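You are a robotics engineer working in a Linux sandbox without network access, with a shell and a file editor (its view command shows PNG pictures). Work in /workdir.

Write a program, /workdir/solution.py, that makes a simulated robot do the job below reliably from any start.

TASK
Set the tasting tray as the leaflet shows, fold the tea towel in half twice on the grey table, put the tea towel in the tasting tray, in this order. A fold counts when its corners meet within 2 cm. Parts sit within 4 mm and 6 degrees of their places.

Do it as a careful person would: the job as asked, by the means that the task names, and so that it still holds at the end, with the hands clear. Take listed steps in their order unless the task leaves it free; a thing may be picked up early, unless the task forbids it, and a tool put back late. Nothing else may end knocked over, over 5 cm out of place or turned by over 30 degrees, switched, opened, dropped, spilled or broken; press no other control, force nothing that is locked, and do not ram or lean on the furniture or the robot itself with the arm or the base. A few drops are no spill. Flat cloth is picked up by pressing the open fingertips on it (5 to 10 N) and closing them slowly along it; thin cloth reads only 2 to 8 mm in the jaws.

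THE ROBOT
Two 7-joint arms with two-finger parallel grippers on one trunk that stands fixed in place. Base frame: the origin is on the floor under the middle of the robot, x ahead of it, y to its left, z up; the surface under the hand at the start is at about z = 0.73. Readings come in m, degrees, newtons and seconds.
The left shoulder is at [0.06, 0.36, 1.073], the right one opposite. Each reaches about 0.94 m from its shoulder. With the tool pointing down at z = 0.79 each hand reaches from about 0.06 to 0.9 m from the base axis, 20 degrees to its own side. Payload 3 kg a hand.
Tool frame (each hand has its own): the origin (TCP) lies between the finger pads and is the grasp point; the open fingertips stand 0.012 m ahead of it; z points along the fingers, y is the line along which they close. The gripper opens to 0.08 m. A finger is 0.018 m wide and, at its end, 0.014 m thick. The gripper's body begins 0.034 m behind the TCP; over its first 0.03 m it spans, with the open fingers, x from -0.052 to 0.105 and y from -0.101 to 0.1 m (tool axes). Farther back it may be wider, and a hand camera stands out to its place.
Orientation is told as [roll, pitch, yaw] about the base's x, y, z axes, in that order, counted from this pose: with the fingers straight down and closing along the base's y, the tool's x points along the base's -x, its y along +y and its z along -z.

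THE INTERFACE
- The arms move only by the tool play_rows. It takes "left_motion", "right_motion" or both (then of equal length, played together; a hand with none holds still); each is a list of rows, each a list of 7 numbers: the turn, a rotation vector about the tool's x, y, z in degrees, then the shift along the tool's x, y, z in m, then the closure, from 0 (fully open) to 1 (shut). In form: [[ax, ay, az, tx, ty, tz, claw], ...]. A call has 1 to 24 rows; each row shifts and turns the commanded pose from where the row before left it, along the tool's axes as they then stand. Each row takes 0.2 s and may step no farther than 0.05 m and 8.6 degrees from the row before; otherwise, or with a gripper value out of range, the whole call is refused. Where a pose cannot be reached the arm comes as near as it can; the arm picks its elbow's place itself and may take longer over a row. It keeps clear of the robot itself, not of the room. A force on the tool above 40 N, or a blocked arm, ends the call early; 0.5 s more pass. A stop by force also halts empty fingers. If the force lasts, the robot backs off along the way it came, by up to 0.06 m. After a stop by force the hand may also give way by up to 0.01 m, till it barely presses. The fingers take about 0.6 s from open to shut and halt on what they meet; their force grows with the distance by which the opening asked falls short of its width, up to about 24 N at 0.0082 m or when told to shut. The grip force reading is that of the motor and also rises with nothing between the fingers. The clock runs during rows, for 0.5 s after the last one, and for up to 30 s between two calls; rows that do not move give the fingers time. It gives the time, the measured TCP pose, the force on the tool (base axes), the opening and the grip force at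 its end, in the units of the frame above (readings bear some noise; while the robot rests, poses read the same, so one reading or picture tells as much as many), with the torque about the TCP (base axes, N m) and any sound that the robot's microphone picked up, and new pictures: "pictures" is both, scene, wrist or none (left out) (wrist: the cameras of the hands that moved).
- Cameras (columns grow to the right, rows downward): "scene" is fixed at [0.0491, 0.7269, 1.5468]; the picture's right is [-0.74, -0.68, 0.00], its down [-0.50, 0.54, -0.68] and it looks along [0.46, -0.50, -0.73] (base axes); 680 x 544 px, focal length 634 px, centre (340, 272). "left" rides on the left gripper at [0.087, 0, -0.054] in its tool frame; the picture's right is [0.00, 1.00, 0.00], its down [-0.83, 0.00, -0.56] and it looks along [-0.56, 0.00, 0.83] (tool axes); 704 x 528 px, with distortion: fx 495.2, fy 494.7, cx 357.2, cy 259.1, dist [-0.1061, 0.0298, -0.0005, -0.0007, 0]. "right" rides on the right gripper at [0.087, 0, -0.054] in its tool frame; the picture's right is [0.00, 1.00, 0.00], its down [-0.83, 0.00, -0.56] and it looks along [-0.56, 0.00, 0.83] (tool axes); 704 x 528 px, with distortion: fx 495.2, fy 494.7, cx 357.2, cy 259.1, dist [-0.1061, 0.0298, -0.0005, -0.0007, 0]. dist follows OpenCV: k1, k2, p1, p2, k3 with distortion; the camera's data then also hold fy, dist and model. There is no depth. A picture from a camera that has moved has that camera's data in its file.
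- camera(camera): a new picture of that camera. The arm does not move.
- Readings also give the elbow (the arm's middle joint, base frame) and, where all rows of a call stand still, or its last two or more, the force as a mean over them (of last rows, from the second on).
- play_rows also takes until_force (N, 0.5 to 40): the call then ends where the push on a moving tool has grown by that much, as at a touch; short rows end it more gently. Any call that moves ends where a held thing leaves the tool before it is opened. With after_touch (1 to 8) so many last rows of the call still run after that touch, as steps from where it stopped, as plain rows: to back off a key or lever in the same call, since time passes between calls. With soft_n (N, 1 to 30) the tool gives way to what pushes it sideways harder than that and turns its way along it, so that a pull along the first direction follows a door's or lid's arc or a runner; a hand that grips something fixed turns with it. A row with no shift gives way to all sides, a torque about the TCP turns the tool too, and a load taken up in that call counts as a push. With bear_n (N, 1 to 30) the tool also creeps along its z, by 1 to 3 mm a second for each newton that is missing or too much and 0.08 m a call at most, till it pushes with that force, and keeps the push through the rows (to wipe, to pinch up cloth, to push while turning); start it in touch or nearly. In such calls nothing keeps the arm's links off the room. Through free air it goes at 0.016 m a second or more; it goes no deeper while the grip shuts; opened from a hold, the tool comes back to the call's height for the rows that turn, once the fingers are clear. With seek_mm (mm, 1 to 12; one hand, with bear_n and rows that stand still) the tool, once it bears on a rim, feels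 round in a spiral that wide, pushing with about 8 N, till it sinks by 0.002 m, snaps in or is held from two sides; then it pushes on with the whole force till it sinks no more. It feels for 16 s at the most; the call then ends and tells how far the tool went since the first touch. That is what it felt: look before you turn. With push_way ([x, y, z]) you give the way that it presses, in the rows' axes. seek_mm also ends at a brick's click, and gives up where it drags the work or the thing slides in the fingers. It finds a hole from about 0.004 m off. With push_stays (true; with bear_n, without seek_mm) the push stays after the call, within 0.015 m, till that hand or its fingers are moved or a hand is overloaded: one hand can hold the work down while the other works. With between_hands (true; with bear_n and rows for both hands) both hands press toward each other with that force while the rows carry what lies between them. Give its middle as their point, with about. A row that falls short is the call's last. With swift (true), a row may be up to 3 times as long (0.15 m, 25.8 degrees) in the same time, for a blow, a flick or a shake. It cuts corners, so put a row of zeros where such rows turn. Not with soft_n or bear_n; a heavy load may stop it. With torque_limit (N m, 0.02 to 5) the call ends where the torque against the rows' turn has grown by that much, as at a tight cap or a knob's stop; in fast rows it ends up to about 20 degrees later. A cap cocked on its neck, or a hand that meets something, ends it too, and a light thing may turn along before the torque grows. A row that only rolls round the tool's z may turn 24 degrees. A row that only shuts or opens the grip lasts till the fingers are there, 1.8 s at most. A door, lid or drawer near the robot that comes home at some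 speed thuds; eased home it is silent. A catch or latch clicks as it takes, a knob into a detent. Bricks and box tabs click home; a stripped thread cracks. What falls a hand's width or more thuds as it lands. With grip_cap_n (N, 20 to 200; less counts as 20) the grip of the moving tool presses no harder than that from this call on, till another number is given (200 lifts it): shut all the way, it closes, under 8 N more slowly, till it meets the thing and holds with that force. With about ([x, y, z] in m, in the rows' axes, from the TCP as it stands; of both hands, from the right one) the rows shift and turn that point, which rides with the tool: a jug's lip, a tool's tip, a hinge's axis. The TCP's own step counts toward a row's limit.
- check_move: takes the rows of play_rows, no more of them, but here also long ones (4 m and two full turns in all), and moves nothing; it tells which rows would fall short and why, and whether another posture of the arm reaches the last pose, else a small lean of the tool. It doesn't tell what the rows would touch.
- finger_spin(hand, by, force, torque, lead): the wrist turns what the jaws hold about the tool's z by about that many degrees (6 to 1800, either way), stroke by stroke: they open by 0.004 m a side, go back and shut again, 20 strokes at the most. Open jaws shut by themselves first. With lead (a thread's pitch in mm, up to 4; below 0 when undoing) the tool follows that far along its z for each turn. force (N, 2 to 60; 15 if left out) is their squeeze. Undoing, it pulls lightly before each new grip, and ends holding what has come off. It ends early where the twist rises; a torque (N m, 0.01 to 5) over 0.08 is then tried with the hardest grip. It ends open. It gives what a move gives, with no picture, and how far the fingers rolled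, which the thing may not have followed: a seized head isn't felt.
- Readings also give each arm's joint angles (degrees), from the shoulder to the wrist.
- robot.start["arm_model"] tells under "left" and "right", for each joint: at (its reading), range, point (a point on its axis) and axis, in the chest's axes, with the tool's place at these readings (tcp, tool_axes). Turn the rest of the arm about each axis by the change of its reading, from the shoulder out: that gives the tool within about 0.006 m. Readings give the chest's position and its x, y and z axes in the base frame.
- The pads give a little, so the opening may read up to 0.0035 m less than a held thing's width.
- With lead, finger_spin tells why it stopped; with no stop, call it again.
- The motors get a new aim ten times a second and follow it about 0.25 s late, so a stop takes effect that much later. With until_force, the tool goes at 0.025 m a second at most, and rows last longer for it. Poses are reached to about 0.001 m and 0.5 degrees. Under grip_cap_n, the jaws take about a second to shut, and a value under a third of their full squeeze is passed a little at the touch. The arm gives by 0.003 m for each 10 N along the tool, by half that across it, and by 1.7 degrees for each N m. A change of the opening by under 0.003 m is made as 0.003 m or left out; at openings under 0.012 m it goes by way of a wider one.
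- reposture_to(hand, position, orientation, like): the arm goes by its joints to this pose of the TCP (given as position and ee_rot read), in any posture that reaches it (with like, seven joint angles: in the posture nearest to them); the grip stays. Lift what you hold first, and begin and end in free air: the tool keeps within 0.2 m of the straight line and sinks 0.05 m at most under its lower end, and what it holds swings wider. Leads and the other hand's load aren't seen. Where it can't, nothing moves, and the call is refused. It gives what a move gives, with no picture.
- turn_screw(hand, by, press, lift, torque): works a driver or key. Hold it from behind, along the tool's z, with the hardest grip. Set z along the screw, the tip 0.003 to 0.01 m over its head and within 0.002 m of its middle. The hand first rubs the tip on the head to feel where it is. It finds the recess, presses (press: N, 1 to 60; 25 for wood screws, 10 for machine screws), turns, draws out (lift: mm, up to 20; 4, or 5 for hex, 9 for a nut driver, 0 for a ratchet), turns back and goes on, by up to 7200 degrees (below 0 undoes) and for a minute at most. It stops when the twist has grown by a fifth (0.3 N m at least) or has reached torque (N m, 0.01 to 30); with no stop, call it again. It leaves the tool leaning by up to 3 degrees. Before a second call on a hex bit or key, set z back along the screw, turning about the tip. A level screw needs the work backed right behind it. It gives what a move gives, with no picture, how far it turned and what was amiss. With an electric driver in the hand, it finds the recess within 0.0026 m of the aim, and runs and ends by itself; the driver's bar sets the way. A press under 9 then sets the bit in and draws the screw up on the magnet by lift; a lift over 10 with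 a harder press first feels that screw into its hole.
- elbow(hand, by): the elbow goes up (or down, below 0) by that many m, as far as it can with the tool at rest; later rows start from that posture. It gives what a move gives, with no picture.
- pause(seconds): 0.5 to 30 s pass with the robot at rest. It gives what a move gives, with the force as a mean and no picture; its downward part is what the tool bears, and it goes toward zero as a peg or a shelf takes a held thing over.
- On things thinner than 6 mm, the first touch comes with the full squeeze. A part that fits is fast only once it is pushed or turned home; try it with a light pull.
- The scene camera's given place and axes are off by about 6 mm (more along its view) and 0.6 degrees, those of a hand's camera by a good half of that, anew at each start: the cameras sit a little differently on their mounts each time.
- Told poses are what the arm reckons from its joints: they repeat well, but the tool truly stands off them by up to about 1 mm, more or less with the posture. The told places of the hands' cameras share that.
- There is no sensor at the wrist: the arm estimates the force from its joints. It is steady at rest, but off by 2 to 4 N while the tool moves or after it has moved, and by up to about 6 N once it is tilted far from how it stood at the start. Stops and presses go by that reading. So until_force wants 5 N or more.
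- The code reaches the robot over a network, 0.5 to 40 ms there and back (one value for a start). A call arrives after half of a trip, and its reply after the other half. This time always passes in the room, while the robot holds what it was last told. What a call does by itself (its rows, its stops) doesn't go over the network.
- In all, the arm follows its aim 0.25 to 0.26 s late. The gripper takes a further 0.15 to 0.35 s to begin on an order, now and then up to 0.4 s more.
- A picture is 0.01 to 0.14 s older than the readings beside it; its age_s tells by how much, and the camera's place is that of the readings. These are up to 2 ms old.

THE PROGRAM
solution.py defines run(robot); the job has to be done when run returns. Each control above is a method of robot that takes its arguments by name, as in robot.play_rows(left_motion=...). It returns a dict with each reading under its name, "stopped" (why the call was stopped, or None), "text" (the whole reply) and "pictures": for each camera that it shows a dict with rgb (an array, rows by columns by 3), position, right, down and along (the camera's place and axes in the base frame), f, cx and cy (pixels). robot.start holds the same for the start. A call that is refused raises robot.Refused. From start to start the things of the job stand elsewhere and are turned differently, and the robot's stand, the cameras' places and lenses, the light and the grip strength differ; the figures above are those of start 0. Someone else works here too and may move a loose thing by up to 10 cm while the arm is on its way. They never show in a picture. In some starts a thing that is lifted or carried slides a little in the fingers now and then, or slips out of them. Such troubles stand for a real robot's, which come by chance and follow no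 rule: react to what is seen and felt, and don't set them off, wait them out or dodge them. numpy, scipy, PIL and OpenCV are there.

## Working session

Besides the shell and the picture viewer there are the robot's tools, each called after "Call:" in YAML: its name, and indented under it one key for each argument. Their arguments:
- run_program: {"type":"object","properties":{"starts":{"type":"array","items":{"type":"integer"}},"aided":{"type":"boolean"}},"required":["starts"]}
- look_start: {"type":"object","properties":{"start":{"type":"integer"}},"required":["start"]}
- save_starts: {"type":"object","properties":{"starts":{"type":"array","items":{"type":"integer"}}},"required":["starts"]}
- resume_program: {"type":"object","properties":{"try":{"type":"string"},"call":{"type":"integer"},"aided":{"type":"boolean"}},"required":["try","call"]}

Start 0 reads:
time: 0.0
left_position: [0.6027, 0.2607, 1.0344]
left_ee_rot: [-0.2, 0.1, 0.0]
left_contact_force: [0.0, 0.0, 0.0]
left_torque: [0.0, 0.0, 0.0]
left_gripper_width: 0.08
left_grip_force: 0.1
left_joint angles: [5.8, 2.9, 4.5, 120.6, -0.1, 56.6, 10.4]
left_elbow: [0.1569, 0.3438, 1.384]
right_position: [0.5183, -0.1836, 0.981]
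right_ee_rot: [0.0, 0.0, 0.1]
right_contact_force: [0.0, 0.0, 0.0]
right_torque: [0.0, 0.0, 0.0]
right_gripper_width: 0.08
right_grip_force: 0.0
right_joint angles: [16.7, -2.7, 4.3, 136.2, 0.3, 46.5, 20.8]
right_elbow: [0.123, -0.335, 1.3931]
chest position: [0.0, 0.0002, 1.0731]
chest axes: [[1.0, 0.0004, 0.0], [-0.0004, 1.0, 0.0], [0.0, 0.0, 1.0]]
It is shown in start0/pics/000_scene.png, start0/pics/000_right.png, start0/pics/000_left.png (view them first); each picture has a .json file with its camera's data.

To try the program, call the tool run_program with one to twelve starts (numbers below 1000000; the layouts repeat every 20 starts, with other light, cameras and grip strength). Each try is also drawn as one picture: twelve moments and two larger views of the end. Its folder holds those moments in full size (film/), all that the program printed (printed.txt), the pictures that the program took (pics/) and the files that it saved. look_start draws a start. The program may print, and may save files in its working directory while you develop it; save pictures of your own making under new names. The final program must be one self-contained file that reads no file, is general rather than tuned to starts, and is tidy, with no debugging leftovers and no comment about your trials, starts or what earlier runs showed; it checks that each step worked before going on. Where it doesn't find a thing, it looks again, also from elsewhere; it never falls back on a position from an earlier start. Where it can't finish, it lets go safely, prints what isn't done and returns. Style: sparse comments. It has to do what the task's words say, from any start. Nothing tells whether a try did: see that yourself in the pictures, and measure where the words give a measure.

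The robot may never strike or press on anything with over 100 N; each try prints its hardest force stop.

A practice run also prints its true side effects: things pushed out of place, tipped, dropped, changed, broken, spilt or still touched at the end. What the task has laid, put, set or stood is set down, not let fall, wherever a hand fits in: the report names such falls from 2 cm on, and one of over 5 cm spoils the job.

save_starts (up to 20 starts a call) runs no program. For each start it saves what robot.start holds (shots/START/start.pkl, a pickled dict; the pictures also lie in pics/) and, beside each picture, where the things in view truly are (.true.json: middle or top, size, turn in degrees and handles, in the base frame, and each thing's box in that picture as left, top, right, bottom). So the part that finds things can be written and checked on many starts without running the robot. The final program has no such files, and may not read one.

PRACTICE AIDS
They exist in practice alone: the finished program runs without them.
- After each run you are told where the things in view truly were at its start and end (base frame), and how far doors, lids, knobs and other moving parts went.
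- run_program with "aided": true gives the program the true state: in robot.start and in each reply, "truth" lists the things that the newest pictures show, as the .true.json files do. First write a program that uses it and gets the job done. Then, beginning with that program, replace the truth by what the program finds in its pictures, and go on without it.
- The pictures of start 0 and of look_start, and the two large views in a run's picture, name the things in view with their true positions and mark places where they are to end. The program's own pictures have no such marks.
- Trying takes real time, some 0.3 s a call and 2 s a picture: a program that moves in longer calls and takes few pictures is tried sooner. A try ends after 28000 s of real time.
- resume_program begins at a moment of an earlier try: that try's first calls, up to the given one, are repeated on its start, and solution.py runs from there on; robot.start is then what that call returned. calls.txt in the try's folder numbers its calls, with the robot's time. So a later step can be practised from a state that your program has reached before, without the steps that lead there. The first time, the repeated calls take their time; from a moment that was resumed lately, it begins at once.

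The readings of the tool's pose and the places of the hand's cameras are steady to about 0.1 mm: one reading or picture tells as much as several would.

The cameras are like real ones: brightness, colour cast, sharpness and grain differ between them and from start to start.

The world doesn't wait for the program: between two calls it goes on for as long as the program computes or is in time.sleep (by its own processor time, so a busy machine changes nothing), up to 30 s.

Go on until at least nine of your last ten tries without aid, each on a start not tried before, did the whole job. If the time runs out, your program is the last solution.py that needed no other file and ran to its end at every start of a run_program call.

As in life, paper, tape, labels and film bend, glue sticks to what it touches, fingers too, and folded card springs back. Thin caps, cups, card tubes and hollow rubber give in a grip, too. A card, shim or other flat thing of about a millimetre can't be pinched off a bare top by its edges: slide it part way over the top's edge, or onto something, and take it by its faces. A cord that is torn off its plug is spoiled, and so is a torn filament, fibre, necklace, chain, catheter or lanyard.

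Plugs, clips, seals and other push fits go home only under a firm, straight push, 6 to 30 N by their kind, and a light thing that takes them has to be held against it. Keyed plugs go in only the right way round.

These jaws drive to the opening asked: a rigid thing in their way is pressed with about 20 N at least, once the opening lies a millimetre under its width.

```bash
cd /workdir; ls -laR . | head -60; cat start0/pics/*.json; nproc; python3 -c "import cv2, scipy, numpy; print(cv2.__version__, scipy.__version__, numpy.__version__)"
```

```text
.:
total 16
drwxr-xr-x  4 agent agent 4096 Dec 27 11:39 .
drwxr-xr-x 22 root  root  4096 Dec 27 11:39 ..
drwxr-xr-x  2 agent agent 4096 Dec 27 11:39 pics
drwxr-xr-x  3 agent agent 4096 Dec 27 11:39 start0

./pics:
total 8
drwxr-xr-x 2 agent agent 4096 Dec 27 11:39 .
drwxr-xr-x 4 agent agent 4096 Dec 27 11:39 ..

./start0:
total 12
drwxr-xr-x 3 agent agent 4096 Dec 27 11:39 .
drwxr-xr-x 4 agent agent 4096 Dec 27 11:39 ..
drwxr-xr-x 2 agent agent 4096 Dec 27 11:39 pics

./start0/pics:
total 1372
drwxr-xr-x 2 agent agent   4096 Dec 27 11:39 .
drwxr-xr-x 3 agent agent   4096 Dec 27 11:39 ..
-rw-r--r-- 1 agent agent    277 Jan  1  1970 000_left.json
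-rw-r--r-- 1 agent agent 401550 Jan  1  1970 000_left.png
-rw-r--r-- 1 agent agent    276 Jan  1  1970 000_right.json
-rw-r--r-- 1 agent agent 481709 Jan  1  1970 000_right.png
-rw-r--r-- 1 agent agent    196 Jan  1  1970 000_scene.json
-rw-r--r-- 1 agent agent 494753 Jan  1  1970 000_scene.png
{"position": [0.5157, 0.2614, 1.0875], "right": [-0.0008, 1.0, -0.0026], "down": [0.8271, 0.0022, 0.5621], "along": [0.5621, -0.0018, -0.8271], "f": 495.2, "cx": 357.2, "cy": 259.1, "fy": 494.7, "dist": [-0.1061, 0.0298, -0.0005, -0.0007, 0], "model": "radial", "age_s": 0.078}{"position": [0.4326, -0.1845, 1.0353], "right": [-0.0019, 1.0, 0.0003], "down": [0.8261, 0.0015, 0.5635], "along": [0.5635, 0.0014, -0.8261], "f": 495.2, "cx": 357.2, "cy": 259.1, "fy": 494.7, "dist": [-0.1061, 0.0298, -0.0005, -0.0007, 0], "model": "radial", "age_s": 0.104}{"position": [0.0491, 0.7269, 1.5468], "right": [-0.7354, -0.6776, 0.0], "down": [-0.496, 0.5384, -0.6813], "along": [0.4616, -0.501, -0.732], "f": 633.7, "cx": 340.0, "cy": 272.0, "age_s": 0.088}2
4.12.0 1.16.1 2.3.5
```

View /workdir/start0/pics/000_scene.png

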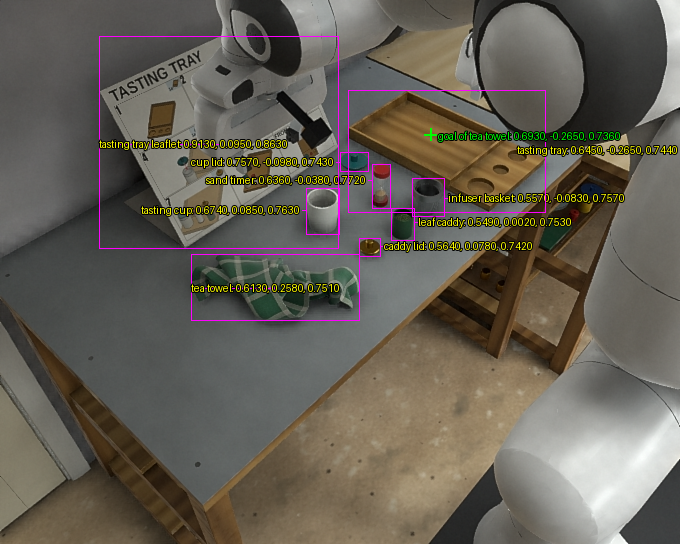

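View /workdir/start0/pics/000_right.png

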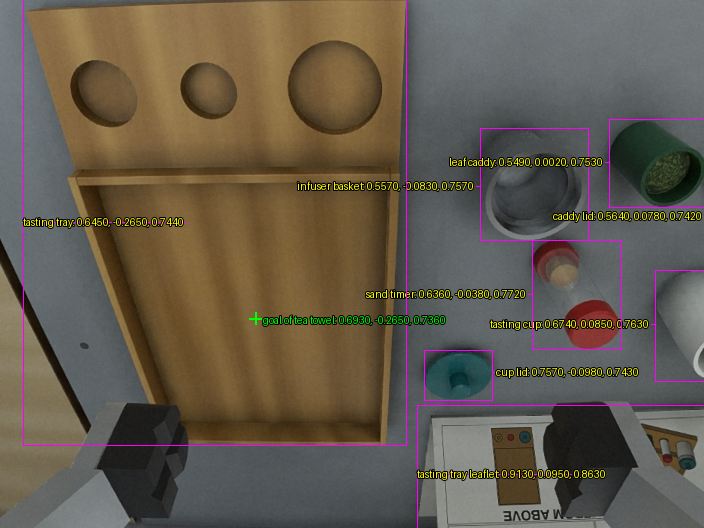

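View /workdir/start0/pics/000_left.png

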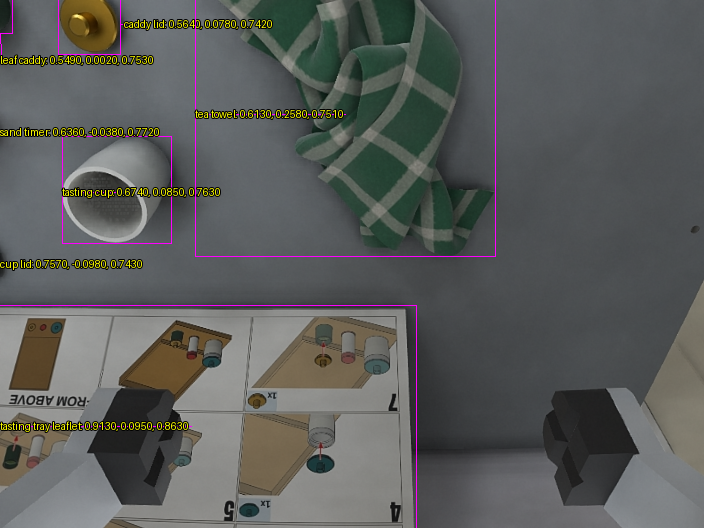

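Call:
save_starts:
  starts: [0,1,2,3,4,5,6,7,8,9,10,11,12,13,14,15,16,17,18,19]

```text
shots/0: start.pkl, pics/000_scene.true.json, pics/000_right.true.json, pics/000_left.true.json
shots/1: start.pkl, pics/000_scene.true.json, pics/000_right.true.json, pics/000_left.true.json
shots/2: start.pkl, pics/000_scene.true.json, pics/000_right.true.json, pics/000_left.true.json
shots/3: start.pkl, pics/000_scene.true.json, pics/000_right.true.json, pics/000_left.true.json
shots/4: start.pkl, pics/000_scene.true.json, pics/000_right.true.json, pics/000_left.true.json
shots/5: start.pkl, pics/000_scene.true.json, pics/000_right.true.json, pics/000_left.true.json
shots/6: start.pkl, pics/000_scene.true.json, pics/000_right.true.json, pics/000_left.true.json
shots/7: start.pkl, pics/000_scene.true.json, pics/000_right.true.json, pics/000_left.true.json
shots/8: start.pkl, pics/000_scene.true.json, pics/000_right.true.json, pics/000_left.true.json
shots/9: start.pkl, pics/000_scene.true.json, pics/000_right.true.json, pics/000_left.true.json
shots/10: start.pkl, pics/000_scene.true.json, pics/000_right.true.json, pics/000_left.true.json
shots/11: start.pkl, pics/000_scene.true.json, pics/000_right.true.json, pics/000_left.true.json
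shots/12: start.pkl, pics/000_scene.true.json, pics/000_right.true.json, pics/000_left.true.json
shots/13: start.pkl, pics/000_scene.true.json, pics/000_right.true.json, pics/000_left.true.json
shots/14: start.pkl, pics/000_scene.true.json, pics/000_right.true.json, pics/000_left.true.json
shots/15: start.pkl, pics/000_scene.true.json, pics/000_right.true.json, pics/000_left.true.json
shots/16: start.pkl, pics/000_scene.true.json, pics/000_right.true.json, pics/000_left.true.json
shots/17: start.pkl, pics/000_scene.true.json, pics/000_right.true.json, pics/000_left.true.json
shots/18: start.pkl, pics/000_scene.true.json, pics/000_right.true.json, pics/000_left.true.json
shots/19: start.pkl, pics/000_scene.true.json, pics/000_right.true.json, pics/000_left.true.json
```

```bash
cd /workdir; ls shots/0 shots/0/pics; cat shots/0/pics/000_scene.true.json; echo; python3 -c "
import pickle, pprint
d=pickle.load(open('shots/0/start.pkl','rb'))
for k,v in d.items():
    if k=='pictures':
        for c,p in v.items(): print(c,{a:(b if a!='rgb' else b.shape) for a,b in p.items()})
    else: print(k); pprint.pprint(v,width=160)
"; free -g; pip list 2>/dev/null
```

```text
shots/0:
pics
start.pkl

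shots/0/pics:
000_left.json
000_left.png
000_left.true.json
000_right.json
000_right.png
000_right.true.json
000_scene.json
000_scene.png
000_scene.true.json
{"time_s": 0.0, "things": [{"name": "tasting cup", "centre": [0.674, 0.085, 0.763], "size": [0.059, 0.058, 0.066], "yaw": 1.0, "tilt": 0, "foot_top_z": [0.73, 0.796], "box": [306, 188, 339, 234]}, {"name": "infuser basket", "centre": [0.557, -0.083, 0.757], "size": [0.059, 0.058, 0.055], "yaw": -113.0, "tilt": 0, "foot_top_z": [0.73, 0.785], "box": [412, 178, 444, 216]}, {"name": "cup lid", "centre": [0.757, -0.098, 0.743], "size": [0.059, 0.059, 0.026], "yaw": 113.0, "tilt": 0, "foot_top_z": [0.73, 0.756], "box": [340, 152, 368, 171]}, {"name": "sand timer", "centre": [0.636, -0.038, 0.772], "size": [0.032, 0.032, 0.084], "yaw": -11.0, "tilt": 0, "foot_top_z": [0.73, 0.814], "box": [372, 164, 390, 208]}, {"name": "leaf caddy", "centre": [0.549, 0.002, 0.753], "size": [0.039, 0.039, 0.046], "yaw": -152.0, "tilt": 0, "foot_top_z": [0.73, 0.776], "box": [391, 208, 414, 240]}, {"name": "caddy lid", "centre": [0.564, 0.078, 0.742], "size": [0.039, 0.039, 0.024], "yaw": -95.0, "tilt": 0, "foot_top_z": [0.73, 0.754], "box": [359, 238, 380, 256]}, {"name": "tea towel", "centre": [0.613, 0.258, 0.751], "corners": [[0.491, 0.207, 0.733], [0.517, 0.163, 0.745], [0.744, 0.265, 0.733], [0.709, 0.365, 0.731]], "top_z": 0.791, "own_corners": [[0.491, 0.207, 0.733], [0.583, 0.197, 0.731], [0.695, 0.37, 0.733], [0.676, 0.229, 0.745]], "lies_open": 0.19, "box": [191, 254, 359, 320]}, {"name": "grey table", "top": [0.73, 0.065, 0.73], "size": [1.03, 0.61], "yaw": -90.0}, {"name": "tasting tray", "top": [0.693, -0.265, 0.736], "size": [0.198, 0.262], "yaw": -90.0}, {"name": "tasting tray", "centre": [0.645, -0.265, 0.744], "size": [0.21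, 0.37, 0.028], "yaw": -90.0, "tilt": 0, "foot_top_z": [0.73, 0.758], "box": [348, 90, 545, 212]}, {"name": "tasting tray leaflet", "centre": [0.913, 0.095, 0.863], "size": [0.42, 0.193, 0.265], "yaw": -90.0, "tilt": 0, "foot_top_z": [0.73, 0.995], "box": [99, 36, 338, 248]}]}
stopped
None
text
('time: 0.0\n'
 'left_position: [0.6027, 0.2607, 1.0344]\n'
 'left_ee_rot: [-0.2, 0.1, 0.0]\n'
 'left_contact_force: [0.0, 0.0, 0.0]\n'
 'left_torque: [0.0, 0.0, 0.0]\n'
 'left_gripper_width: 0.08\n'
 'left_grip_force: 0.1\n'
 'left_joint angles: [5.8, 2.9, 4.5, 120.6, -0.1, 56.6, 10.4]\n'
 'left_elbow: [0.1569, 0.3438, 1.384]\n'
 'right_position: [0.5183, -0.1836, 0.981]\n'
 'right_ee_rot: [0.0, 0.0, 0.1]\n'
 'right_contact_force: [0.0, 0.0, 0.0]\n'
 'right_torque: [0.0, 0.0, 0.0]\n'
 'right_gripper_width: 0.08\n'
 'right_grip_force: 0.0\n'
 'right_joint angles: [16.7, -2.7, 4.3, 136.2, 0.3, 46.5, 20.8]\n'
 'right_elbow: [0.123, -0.335, 1.3931]\n'
 'chest position: [0.0, 0.0002, 1.0731]\n'
 'chest axes: [[1.0, 0.0004, 0.0], [-0.0004, 1.0, 0.0], [0.0, 0.0, 1.0]]')
time
0.0
left_position
[0.6027, 0.2607, 1.0344]
left_ee_rot
[-0.2, 0.1, 0.0]
left_contact_force
[0.0, 0.0, 0.0]
left_torque
[0.0, 0.0, 0.0]
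left_gripper_width
0.08
left_grip_force
0.1
left_joint angles
[5.8, 2.9, 4.5, 120.6, -0.1, 56.6, 10.4]
left_elbow
[0.1569, 0.3438, 1.384]
right_position
[0.5183, -0.1836, 0.981]
right_ee_rot
[0.0, 0.0, 0.1]
right_contact_force
[0.0, 0.0, 0.0]
right_torque
[0.0, 0.0, 0.0]
right_gripper_width
0.08
right_grip_force
0.0
right_joint angles
[16.7, -2.7, 4.3, 136.2, 0.3, 46.5, 20.8]
right_elbow
[0.123, -0.335, 1.3931]
chest position
[0.0, 0.0002, 1.0731]
chest axes
[[1.0, 0.0004, 0.0], [-0.0004, 1.0, 0.0], [0.0, 0.0, 1.0]]
scene {'position': array([0.0491, 0.7269, 1.5468]), 'right': array([-0.7354, -0.6776,  0.    ]), 'down': array([-0.496 ,  0.5384, -0.6813]), 'along': array([ 0.4616, -0.501 , -0.732 ]), 'f': 633.7, 'cx': 340.0, 'cy': 272.0, 'age_s': 0.088, 'rgb': (544, 680, 3)}
right {'position': array([ 0.4326, -0.1845,  1.0353]), 'right': array([-1.9e-03,  1.0e+00,  3.0e-04]), 'down': array([0.8261, 0.0015, 0.5635]), 'along': array([ 0.5635,  0.0014, -0.8261]), 'f': 495.2, 'cx': 357.2, 'cy': 259.1, 'fy': 494.7, 'dist': array([-0.1061,  0.0298, -0.0005, -0.0007,  0.    ]), 'model': 'radial', 'age_s': 0.104, 'rgb': (528, 704, 3)}
left {'position': array([0.5157, 0.2614, 1.0875]), 'right': array([-8.0e-04,  1.0e+00, -2.6e-03]), 'down': array([0.8271, 0.0022, 0.5621]), 'along': array([ 0.5621, -0.0018, -0.8271]), 'f': 495.2, 'cx': 357.2, 'cy': 259.1, 'fy': 494.7, 'dist': array([-0.1061,  0.0298, -0.0005, -0.0007,  0.    ]), 'model': 'radial', 'age_s': 0.078, 'rgb': (528, 704, 3)}
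arm_model
{'left': {'at': [5.84, 2.89, 4.54, 120.61, -0.06, 56.56, 10.39],
          'axis': [[0.0, 0.0, -1.0],
                   [0.1018, 0.9948, 0.0],
                   [-0.0501, 0.0051, -0.9987],
                   [0.1802, 0.9836, -0.004],
                   [-0.82, 0.1524, 0.5518],
                   [0.1807, 0.9835, -0.0031],
                   [0.0013, 0.0029, 1.0]],
          'point': [[0.06, 0.36, 0.0],
                    [0.06, 0.36, 0.0],
                    [0.0758, 0.3584, 0.3156],
                    [0.1569, 0.3435, 0.3115],
                    [0.5166, 0.2771, 0.1684],
                    [0.5166, 0.2771, 0.1684],
                    [0.603, 0.2608, 0.0613]],
          'range': [[-164.0, 164.0], [-99.0, 99.0], [-164.0, 164.0], [6.0, 174.0], [-164.0, 164.0], [-33.0, 179.0], [-209.0, 119.0]],
          'slides': [False, False, False, False, False, False, False],
          'tcp': [0.6028, 0.2605, -0.0387],
          'tool_axes': [[-1.0, 0.0003, 0.0013], [0.0003, 1.0, -0.0029], [-0.0013, -0.0029, -1.0]]},
 'right': {'at': [16.71, -2.68, 4.32, 136.18, 0.27, 46.46, 20.8],
           'axis': [[0.0, 0.0, 1.0],
                    [-0.2875, 0.9578, 0.0],
                    [-0.0449, -0.0135, 0.9989],
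                    [-0.3588, 0.9334, -0.0035],
                    [0.6779, 0.2579, -0.6884],
                    [-0.3557, 0.9346, -0.0001],
                    [0.0006, 0.0002, -1.0]],
           'point': [[0.06, -0.36, 0.0],
                     [0.06, -0.36, 0.0],
                     [0.0458, -0.3643, 0.3157],
                     [0.1227, -0.3347, 0.3195],
                     [0.436, -0.2151, 0.115],
                     [0.436, -0.2151, 0.115],
                     [0.5183, -0.1837, 0.008]],
           'range': [[-164.0, 164.0], [-99.0, 99.0], [-164.0, 164.0], [6.0, 174.0], [-164.0, 164.0], [-33.0, 179.0], [-209.0, 119.0]],
           'slides': [False, False, False, False, False, False, False],
           'tcp': [0.5184, -0.1837, -0.092],
           'tool_axes': [[-1.0, -0.0005, -0.0006], [-0.0005, 1.0, 0.0002], [0.0006, 0.0002, -1.0]]}}
               total        used        free      shared  buff/cache   available
Mem:               3           0           3           0           0           3
Swap:              0           0           0
```

```bash
cd /workdir; mkdir -p dev view; cat > dev/mont.py <<'E'
import sys, cv2, numpy as np
def mont(files, out, cols=3, scale=1.0, labels=None):
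    ims=[cv2.imread(f) if isinstance(f,str) else f for f in files]
    ims=[cv2.resize(i,None,fx=scale,fy=scale,interpolation=cv2.INTER_AREA if scale<1 else cv2.INTER_CUBIC) for i in ims]
    h=max(i.shape[0] for i in ims); w=max(i.shape[1] for i in ims)
    rows=(len(ims)+cols-1)//cols
    M=np.zeros((rows*h,cols*w,3),np.uint8)
    for k,i in enumerate(ims):
        r,c=divmod(k,cols); M[r*h:r*h+i.shape[0],c*w:c*w+i.shape[1]]=i
        lab=labels[k] if labels else (files[k][-32:] if isinstance(files[k],str) else str(k))
        cv2.putText(M,str(lab),(c*w+3,r*h+14),0,0.45,(0,255,255),1)
    cv2.imwrite(out,M)
if __name__=='__main__':
    mont(sys.argv[4:],sys.argv[1],int(sys.argv[2]),float(sys.argv[3]))
E
python3 dev/mont.py view/a.png 4 0.72 shots/{0..11}/pics/000_scene.png; python3 dev/mont.py view/b.png 4 0.72 shots/{12..19}/pics/000_scene.png
```

```text
(no output)
```

View /workdir/view/a.png

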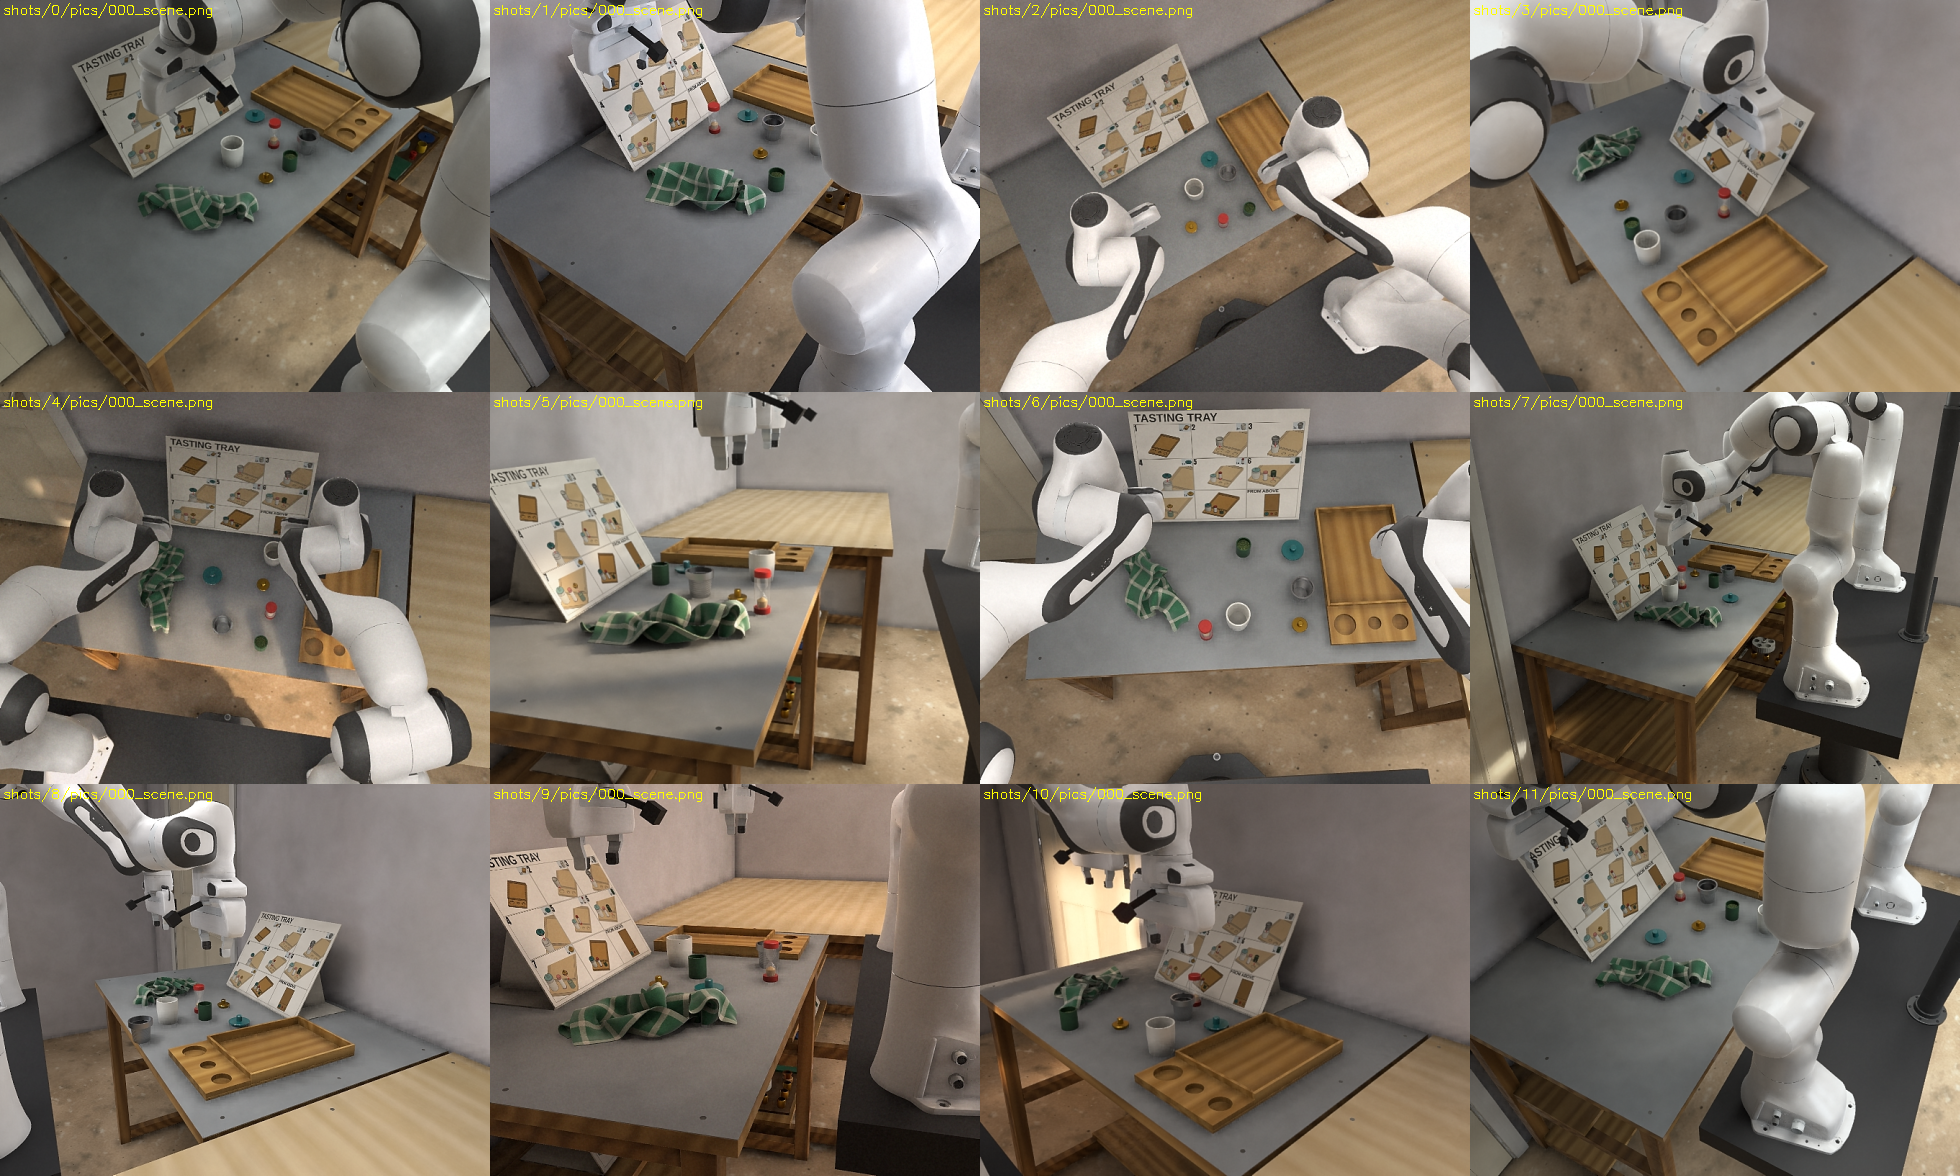

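View /workdir/view/b.png

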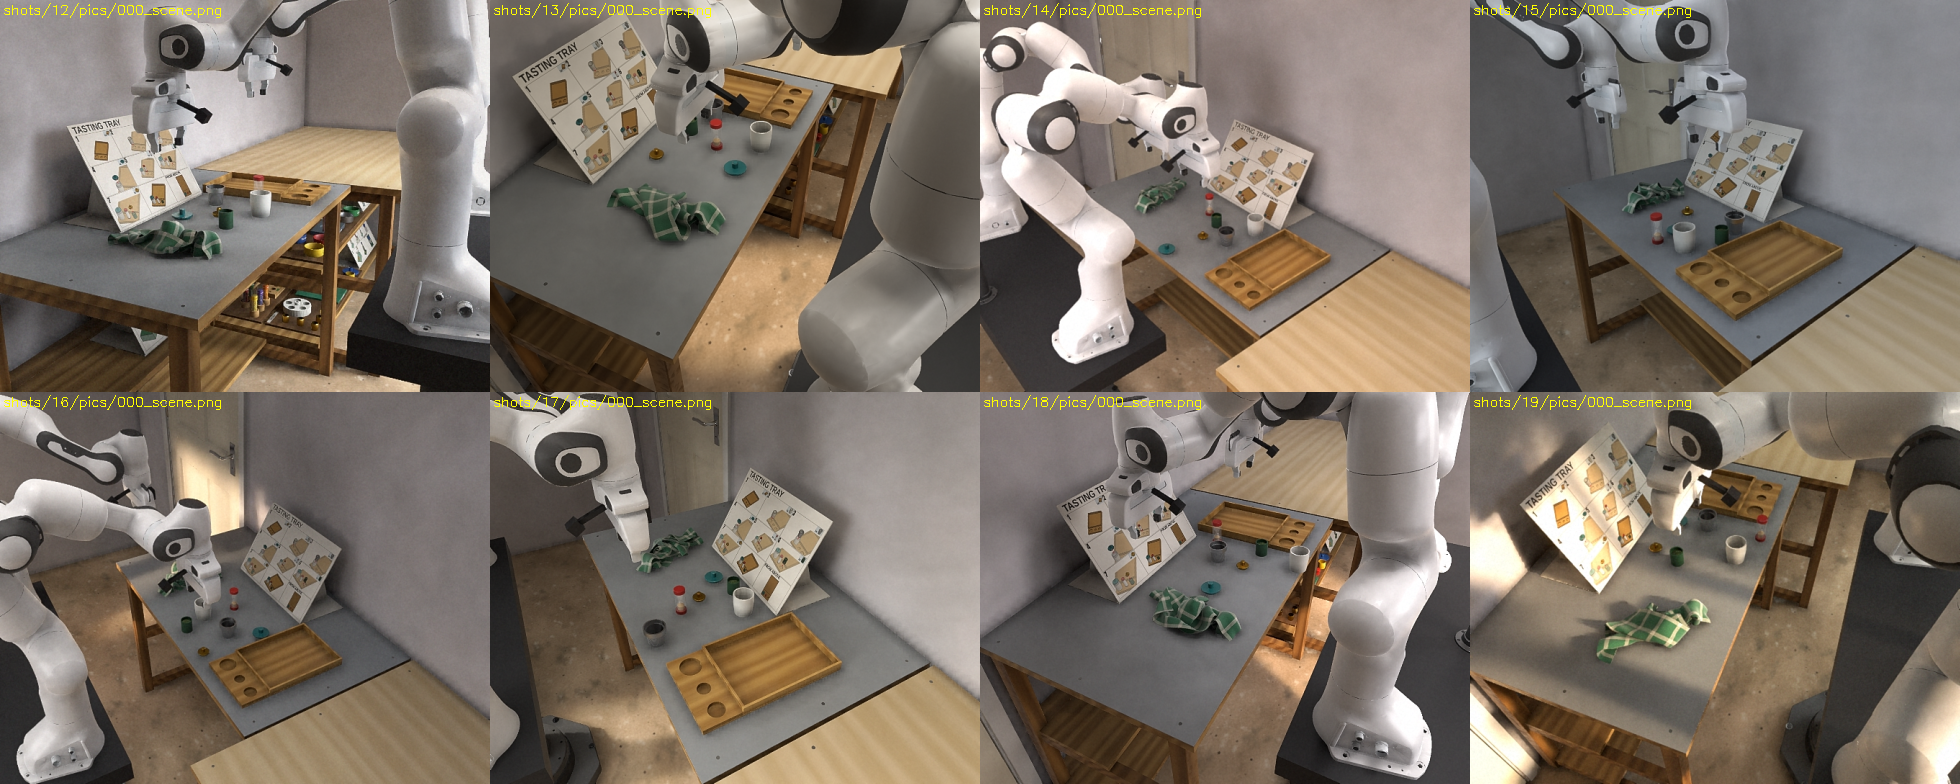

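```bash
cd /workdir; python3 - <<'E'
import json,pickle,numpy as np
for s in range(20):
    th={}
    for c in ['scene','left','right']:
        for t in json.load(open(f'shots/{s}/pics/000_{c}.true.json'))['things']:
            th[t['name']+('_top' if 'top' in t else '')]=t
    d=pickle.load(open(f'shots/{s}/start.pkl','rb'))
    print('==',s,d['left_position'],d['left_ee_rot'],d['right_position'],d['right_ee_rot'],d['chest position'], 'f',d['pictures']['left']['f'],d['pictures']['right']['f'], d['pictures']['left']['rgb'].shape)
    for k in ['grey table_top','tasting tray','tasting tray leaflet']:
        t=th.get(k)
        if t: print('  ',k,t.get('top',t.get('centre')),t['size'],t['yaw'])
    print('  ',[ (k[:9],th[k]['centre'][:2]) for k in ['tasting cup','infuser basket','cup lid','sand timer','leaf caddy','caddy lid'] if k in th])
    t=th.get('tea towel')
    if t: print('  ',t['centre'],t['top_z'],t['own_corners'],t['lies_open'])
    print('  ',[k for k in th if k not in ['tasting cup','infuser basket','cup lid','sand timer','leaf caddy','caddy lid','tea towel','grey table_top','tasting tray','tasting tray leaflet','tasting tray_top']])
E
python3 dev/mont.py view/a.png 4 0.7 shots/{0..11}/pics/000_left.png; python3 dev/mont.py view/b.png 4 0.7 shots/{0..11}/pics/000_right.png
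```

```text
== 0 [0.6027, 0.2607, 1.0344] [-0.2, 0.1, 0.0] [0.5183, -0.1836, 0.981] [0.0, 0.0, 0.1] [0.0, 0.0002, 1.0731] f 495.2 495.2 (528, 704, 3)
   grey table_top [0.73, 0.065, 0.73] [1.03, 0.61] -90.0
   tasting tray [0.645, -0.265, 0.744] [0.21, 0.37, 0.028] -90.0
   tasting tray leaflet [0.913, 0.095, 0.863] [0.42, 0.193, 0.265] -90.0
   [('tasting c', [0.674, 0.085]), ('infuser b', [0.557, -0.083]), ('cup lid', [0.757, -0.098]), ('sand time', [0.636, -0.038]), ('leaf cadd', [0.549, 0.002]), ('caddy lid', [0.564, 0.078])]
   [0.613, 0.258, 0.751] 0.791 [[0.491, 0.207, 0.733], [0.583, 0.197, 0.731], [0.695, 0.37, 0.733], [0.676, 0.229, 0.745]] 0.19
   []
== 1 [0.6789, 0.1401, 1.023] [0.0, 0.0, 0.0] [0.5048, -0.3163, 1.0051] [-0.1, 0.1, 0.2] [-0.0001, -0.0, 1.073] f 495.2 495.2 (528, 704, 3)
   grey table_top [0.63, -0.085, 0.73] [1.03, 0.61] -90.0
   tasting tray [0.545, -0.415, 0.744] [0.21, 0.37, 0.028] -90.0
   tasting tray leaflet [0.824, -0.085, 0.863] [0.42, 0.193, 0.265] -90.0
   [('tasting c', [0.392, -0.214]), ('infuser b', [0.524, -0.198]), ('cup lid', [0.631, -0.24]), ('sand time', [0.67, -0.133]), ('leaf cadd', [0.41, -0.024]), ('caddy lid', [0.506, -0.108])]
   [0.532, 0.078, 0.75] 0.8 [[0.41, 0.096, 0.734], [0.502, 0.036, 0.731], [0.659, 0.137, 0.732], [0.636, 0.188, 0.731]] 0.25
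   []
== 2 [0.5159, 0.1009, 0.9749] [0.0, 0.1, 0.1] [0.4445, -0.3458, 1.0551] [0.0, 0.0, 0.0] [-0.0002, 0.0001, 1.0731] f 495.2 495.2 (528, 704, 3)
   grey table_top [0.68, -0.085, 0.73] [1.03, 0.61] -90.0
   tasting tray [0.595, -0.415, 0.744] [0.21, 0.37, 0.028] -90.0
   tasting tray leaflet [0.867, -0.07, 0.863] [0.42, 0.193, 0.265] -86.0
   [('tasting c', [0.591, -0.124]), ('infuser b', [0.585, -0.244]), ('cup lid', [0.668, -0.221]), ('sand time', [0.457, -0.152]), ('leaf cadd', [0.452, -0.245]), ('caddy lid', [0.496, -0.057])]
   [0.597, 0.173, 0.752] 0.805 [[0.471, 0.181, 0.732], [0.557, 0.123, 0.731], [0.762, 0.204, 0.731], [0.654, 0.121, 0.766]] 0.19
   []
== 3 [0.6043, 0.2339, 1.0523] [0.0, 0.0, 0.1] [0.6581, -0.2186, 1.0469] [0.0, 0.0, 0.0] [-0.0001, 0.0001, 1.073] f 495.2 495.2 (528, 704, 3)
   grey table_top [0.68, 0.015, 0.73] [1.03, 0.61] -90.0
   tasting tray [0.595, -0.315, 0.744] [0.21, 0.37, 0.028] -90.0
   tasting tray leaflet [0.868, 0.018, 0.863] [0.42, 0.193, 0.265] -90.0
   [('tasting c', [0.478, -0.13]), ('infuser b', [0.587, -0.091]), ('cup lid', [0.709, 0.056]), ('sand time', [0.71, -0.126]), ('leaf cadd', [0.485, -0.044]), ('caddy lid', [0.51, 0.06])]
   [0.586, 0.281, 0.752] 0.796 [[0.465, 0.27, 0.732], [0.576, 0.24, 0.731], [0.716, 0.368, 0.732], [0.685, 0.277, 0.766]] 0.19
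   []
== 4 [0.5656, 0.2541, 1.0265] [0.0, 0.0, 0.0] [0.5948, -0.2073, 1.0617] [0.0, 0.0, 0.0] [0.0, -0.0001, 1.0729] f 495.2 495.2 (528, 704, 3)
   grey table_top [0.63, 0.015, 0.73] [1.03, 0.61] -90.0
   tasting tray [0.545, -0.315, 0.744] [0.21, 0.37, 0.028] -90.0
   tasting tray leaflet [0.828, 0.027, 0.863] [0.42, 0.193, 0.265] -89.0
   [('tasting c', [0.666, -0.098]), ('infuser b', [0.427, 0.02]), ('cup lid', [0.582, 0.075]), ('sand time', [0.49, -0.112]), ('leaf cadd', [0.394, -0.096]), ('caddy lid', [0.576, -0.079])]
   [0.524, 0.223, 0.752] 0.798 [[0.394, 0.225, 0.731], [0.494, 0.184, 0.731], [0.655, 0.294, 0.733], [0.565, 0.233, 0.769]] 0.2
   []
== 5 [0.5184, 0.2497, 1.0237] [0.0, 0.0, 0.1] [0.5614, -0.2966, 1.0282] [0.0, 0.0, 0.0] [-0.0001, -0.0001, 1.0729] f 495.2 495.2 (528, 704, 3)
   grey table_top [0.73, 0.015, 0.73] [1.03, 0.61] -90.0
   tasting tray [0.645, -0.315, 0.744] [0.21, 0.37, 0.028] -90.0
   [('tasting c', [0.544, -0.117]), ('infuser b', [0.645, 0.027]), ('cup lid', [0.736, -0.146]), ('sand time', [0.498, 0.098]), ('leaf cadd', [0.758, -0.036]), ('caddy lid', [0.561, 0.041])]
   [0.628, 0.234, 0.75] 0.804 [[0.499, 0.234, 0.733], [0.585, 0.181, 0.731], [0.769, 0.285, 0.756], [0.747, 0.312, 0.731]] 0.22
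   []
== 6 [0.6738, 0.159, 1.0253] [0.0, -0.1, 0.0] [0.553, -0.4158, 1.0694] [0.0, 0.0, 0.1] [0.0001, -0.0001, 1.0728] f 495.2 495.2 (528, 704, 3)
   grey table_top [0.73, -0.085, 0.73] [1.03, 0.61] -90.0
   tasting tray [0.645, -0.415, 0.744] [0.21, 0.37, 0.028] -90.0
   tasting tray leaflet [0.912, -0.058, 0.863] [0.42, 0.193, 0.265] -92.0
   [('tasting c', [0.534, -0.083]), ('infuser b', [0.597, -0.246]), ('cup lid', [0.718, -0.239]), ('sand time', [0.504, -0.003]), ('leaf cadd', [0.725, -0.109]), ('caddy lid', [0.515, -0.237])]
   [0.635, 0.134, 0.75] 0.794 [[0.513, 0.077, 0.733], [0.615, 0.087, 0.731], [0.696, 0.261, 0.731], [0.69, 0.109, 0.753]] 0.19
   []
== 7 [0.5248, 0.2217, 1.0043] [0.0, 0.0, 0.1] [0.546, -0.2503, 0.9976] [0.0, 0.0, 0.0] [-0.0001, -0.0, 1.0728] f 495.2 495.2 (528, 704, 3)
   grey table_top [0.63, 0.015, 0.73] [1.03, 0.61] -90.0
   tasting tray [0.545, -0.315, 0.744] [0.21, 0.37, 0.028] -90.0
   tasting tray leaflet [0.824, 0.077, 0.863] [0.42, 0.193, 0.265] -90.0
   [('tasting c', [0.652, 0.071]), ('infuser b', [0.528, -0.158]), ('cup lid', [0.454, -0.009]), ('sand time', [0.658, -0.029]), ('leaf cadd', [0.556, -0.088]), ('caddy lid', [0.665, -0.146])]
   [0.546, 0.192, 0.752] 0.798 [[0.418, 0.19, 0.731], [0.496, 0.143, 0.731], [0.676, 0.262, 0.731], [0.61, 0.242, 0.731]] 0.18
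   []
== 8 [0.5527, 0.2543, 0.9683] [0.0, 0.0, 0.1] [0.5144, -0.2477, 0.977] [0.0, 0.1, 0.0] [-0.0001, -0.0, 1.0732] f 495.2 495.2 (528, 704, 3)
   grey table_top [0.68, 0.015, 0.73] [1.03, 0.61] -90.0
   tasting tray [0.595, -0.315, 0.744] [0.21, 0.37, 0.028] -90.0
   tasting tray leaflet [0.874, 0.015, 0.863] [0.42, 0.193, 0.265] -90.0
   [('tasting c', [0.475, -0.013]), ('infuser b', [0.378, -0.099]), ('cup lid', [0.641, -0.126]), ('sand time', [0.583, 0.016]), ('leaf cadd', [0.575, -0.042]), ('caddy lid', [0.665, 0.022])]
   [0.55, 0.226, 0.751] 0.796 [[0.424, 0.183, 0.732], [0.522, 0.165, 0.731], [0.648, 0.326, 0.731], [0.603, 0.317, 0.731]] 0.2
   []
== 9 [0.5473, 0.2831, 1.0017] [0.0, 0.0, 0.0] [0.4724, -0.2521, 1.0313] [0.0, 0.0, 0.1] [0.0001, 0.0, 1.073] f 495.2 495.2 (528, 704, 3)
   grey table_top [0.58, 0.015, 0.73] [1.03, 0.61] -90.0
   tasting tray [0.495, -0.315, 0.744] [0.21, 0.37, 0.028] -90.0
   tasting tray leaflet [0.774, 0.026, 0.863] [0.42, 0.193, 0.265] -91.0
   [('tasting c', [0.57, -0.104]), ('infuser b', [0.368, -0.138]), ('cup lid', [0.446, 0.068]), ('sand time', [0.343, -0.036]), ('leaf cadd', [0.499, -0.022]), ('caddy lid', [0.552, 0.068])]
   [0.487, 0.257, 0.752] 0.804 [[0.349, 0.224, 0.731], [0.447, 0.19, 0.731], [0.59, 0.345, 0.731], [0.565, 0.367, 0.731]] 0.2
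   []
== 10 [0.6268, 0.1846, 1.0344] [0.0, 0.0, 0.0] [0.5119, -0.2525, 0.9766] [0.0, 0.0, 0.1] [-0.0001, -0.0, 1.073] f 495.2 495.2 (528, 704, 3)
   grey table_top [0.68, -0.035, 0.73] [1.03, 0.61] -90.0
   tasting tray [0.595, -0.365, 0.744] [0.21, 0.37, 0.028] -90.0
   tasting tray leaflet [0.874, -0.035, 0.863] [0.42, 0.193, 0.265] -90.0
   [('tasting c', [0.517, -0.201]), ('infuser b', [0.658, -0.103]), ('cup lid', [0.678, -0.198]), ('sand time', [0.733, -0.061]), ('leaf cadd', [0.437, 0.041]), ('caddy lid', [0.521, -0.041])]
   [0.586, 0.219, 0.749] 0.792 [[0.465, 0.155, 0.731], [0.557, 0.153, 0.731], [0.699, 0.324, 0.731], [0.644, 0.186, 0.731]] 0.2
   []
== 11 [0.624, 0.2627, 1.0746] [0.0, 0.0, 0.0] [0.5945, -0.2919, 1.0326] [0.0, 0.1, -0.1] [0.0001, -0.0001, 1.073] f 495.2 495.2 (528, 704, 3)
   grey table_top [0.53, 0.015, 0.73] [1.03, 0.61] -90.0
   tasting tray [0.445, -0.315, 0.744] [0.21, 0.37, 0.028] -90.0
   tasting tray leaflet [0.72, 0.02, 0.863] [0.42, 0.193, 0.265] -91.0
   [('tasting c', [0.281, -0.102]), ('infuser b', [0.488, -0.138]), ('cup lid', [0.531, 0.077]), ('sand time', [0.563, -0.105]), ('leaf cadd', [0.389, -0.101]), ('caddy lid', [0.45, -0.015])]
   [0.442, 0.195, 0.749] 0.794 [[0.313, 0.163, 0.731], [0.407, 0.144, 0.731], [0.556, 0.292, 0.731], [0.484, 0.206, 0.755]] 0.19
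   []
== 12 [0.6434, 0.267, 0.9797] [0.0, 0.1, 0.1] [0.6441, -0.2249, 1.0588] [0.0, 0.0, 0.0] [-0.0001, -0.0001, 1.073] f 495.2 495.2 (528, 704, 3)
   grey table_top [0.73, 0.015, 0.73] [1.03, 0.61] -90.0
   tasting tray [0.645, -0.315, 0.744] [0.21, 0.37, 0.028] -90.0
   tasting tray leaflet [0.914, 0.023, 0.863] [0.42, 0.193, 0.265] -90.0
   [('tasting c', [0.56, -0.063]), ('infuser b', [0.726, -0.108]), ('cup lid', [0.746, 0.052]), ('sand time', [0.615, -0.176]), ('leaf cadd', [0.598, 0.076]), ('caddy lid', [0.661, -0.005])]
   [0.651, 0.269, 0.752] 0.805 [[0.529, 0.294, 0.732], [0.607, 0.228, 0.731], [0.789, 0.316, 0.731], [0.696, 0.26, 0.745]] 0.19
   []
== 13 [0.4818, 0.0569, 0.9885] [0.0, 0.0, 0.1] [0.4013, -0.3589, 1.009] [0.0, 0.0, 0.0] [-0.0, 0.0001, 1.0731] f 495.2 495.2 (528, 704, 3)
   grey table_top [0.68, -0.135, 0.73] [1.03, 0.61] -90.0
   tasting tray [0.595, -0.465, 0.744] [0.21, 0.37, 0.028] -90.0
   [('tasting c', [0.458, -0.245]), ('infuser b', [0.634, -0.314]), ('cup lid', [0.48, -0.127]), ('sand time', [0.566, -0.193]), ('leaf cadd', [0.663, -0.226]), ('caddy lid', [0.694, -0.091])]
   [0.547, 0.088, 0.75] 0.793 [[0.422, 0.097, 0.731], [0.505, 0.045, 0.731], [0.7, 0.125, 0.731], [0.571, 0.022, 0.735]] 0.19
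   []
== 14 [0.5366, 0.0628, 0.9797] [0.0, 0.0, 0.0] [0.4207, -0.305, 1.0696] [0.0, 0.2, 0.2] [0.0, -0.0, 1.0731] f 495.2 495.2 (528, 704, 3)
   grey table_top [0.68, -0.135, 0.73] [1.03, 0.61] -90.0
   tasting tray [0.595, -0.465, 0.744] [0.21, 0.37, 0.028] -90.0
   tasting tray leaflet [0.882, -0.124, 0.863] [0.42, 0.193, 0.265] -90.0
   [('tasting c', [0.709, -0.282]), ('infuser b', [0.587, -0.263]), ('cup lid', [0.404, -0.162]), ('sand time', [0.666, -0.077]), ('leaf cadd', [0.633, -0.156]), ('caddy lid', [0.547, -0.182])]
   [0.591, 0.152, 0.748] 0.786 [[0.467, 0.139, 0.732], [0.549, 0.105, 0.731], [0.717, 0.232, 0.731], [0.628, 0.174, 0.763]] 0.2
   []
== 15 [0.5158, 0.109, 1.0211] [0.0, 0.0, 0.0] [0.5397, -0.3328, 1.0449] [0.0, 0.0, 0.0] [-0.0, -0.0, 1.0731] f 495.2 495.2 (528, 704, 3)
   grey table_top [0.73, -0.085, 0.73] [1.03, 0.61] -90.0
   tasting tray [0.645, -0.415, 0.744] [0.21, 0.37, 0.028] -90.0
   [('tasting c', [0.544, -0.229]), ('infuser b', [0.71, -0.243]), ('cup lid', [0.582, -0.136]), ('sand time', [0.508, -0.152]), ('leaf cadd', [0.642, -0.265]), ('caddy lid', [0.679, -0.055])]
   [0.654, 0.114, 0.751] 0.798 [[0.528, 0.102, 0.731], [0.632, 0.069, 0.731], [0.788, 0.165, 0.767], [0.716, 0.074, 0.758]] 0.19
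   []
== 16 [0.5046, 0.2062, 1.0712] [0.0, 0.0, 0.0] [0.4687, -0.3024, 1.0486] [0.0, 0.0, 0.1] [-0.0002, 0.0001, 1.0729] f 495.2 495.2 (528, 704, 3)
   grey table_top [0.78, -0.035, 0.73] [1.03, 0.61] -90.0
   tasting tray [0.695, -0.365, 0.744] [0.21, 0.37, 0.028] -90.0
   [('tasting c', [0.611, -0.022]), ('infuser b', [0.639, -0.155]), ('cup lid', [0.737, -0.21]), ('sand time', [0.731, -0.034]), ('leaf cadd', [0.529, -0.06]), ('caddy lid', [0.523, -0.197])]
   [0.662, 0.213, 0.751] 0.794 [[0.523, 0.188, 0.748], [0.612, 0.166, 0.731], [0.805, 0.265, 0.731], [0.673, 0.159, 0.755]] 0.22
   []
== 17 [0.5207, 0.1229, 1.0074] [0.0, 0.0, 0.0] [0.4396, -0.2792, 1.0441] [0.0, 0.0, 0.0] [-0.0001, 0.0001, 1.0729] f 495.2 495.2 (528, 704, 3)
   grey table_top [0.73, -0.135, 0.73] [1.03, 0.61] -90.0
   tasting tray [0.645, -0.465, 0.744] [0.21, 0.37, 0.028] -90.0
   [('tasting c', [0.728, -0.27]), ('infuser b', [0.469, -0.266]), ('cup lid', [0.725, -0.087]), ('sand time', [0.573, -0.185]), ('leaf cadd', [0.747, -0.176]), ('caddy lid', [0.641, -0.157])]
   [0.658, 0.12, 0.751] 0.795 [[0.522, 0.078, 0.731], [0.619, 0.044, 0.731], [0.758, 0.236, 0.731], [0.691, 0.115, 0.773]] 0.19
   []
== 18 [0.6251, 0.2073, 0.9789] [0.0, 0.0, 0.0] [0.5628, -0.2226, 0.9842] [-0.1, -0.1, 0.1] [-0.0001, 0.0, 1.0732] f 495.2 495.2 (528, 704, 3)
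   grey table_top [0.63, 0.015, 0.73] [1.03, 0.61] -90.0
   tasting tray [0.545, -0.315, 0.744] [0.21, 0.37, 0.028] -90.0
   tasting tray leaflet [0.81, 0.043, 0.863] [0.42, 0.193, 0.265] -91.0
   [('tasting c', [0.33, -0.134]), ('infuser b', [0.576, -0.069]), ('cup lid', [0.521, 0.082]), ('sand time', [0.626, -0.161]), ('leaf cadd', [0.465, -0.164]), ('caddy lid', [0.487, -0.064])]
   [0.509, 0.208, 0.748] 0.802 [[0.379, 0.25, 0.731], [0.438, 0.178, 0.731], [0.663, 0.185, 0.731], [0.559, 0.224, 0.744]] 0.22
   []
== 19 [0.5367, 0.1067, 1.0696] [0.0, 0.0, 0.0] [0.5361, -0.3827, 1.0162] [0.0, 0.0, 0.0] [-0.0001, -0.0, 1.073] f 495.2 495.2 (528, 704, 3)
   grey table_top [0.73, -0.085, 0.73] [1.03, 0.61] -90.0
   tasting tray [0.645, -0.415, 0.744] [0.21, 0.37, 0.028] -90.0
   [('tasting c', [0.502, -0.134]), ('infuser b', [0.629, -0.233]), ('cup lid', [0.725, -0.225]), ('sand time', [0.458, -0.242]), ('leaf cadd', [0.656, -0.06]), ('caddy lid', [0.739, -0.088])]
   [0.604, 0.173, 0.75] 0.787 [[0.487, 0.112, 0.731], [0.584, 0.112, 0.731], [0.667, 0.309, 0.731], [0.682, 0.141, 0.735]] 0.2
   []
```

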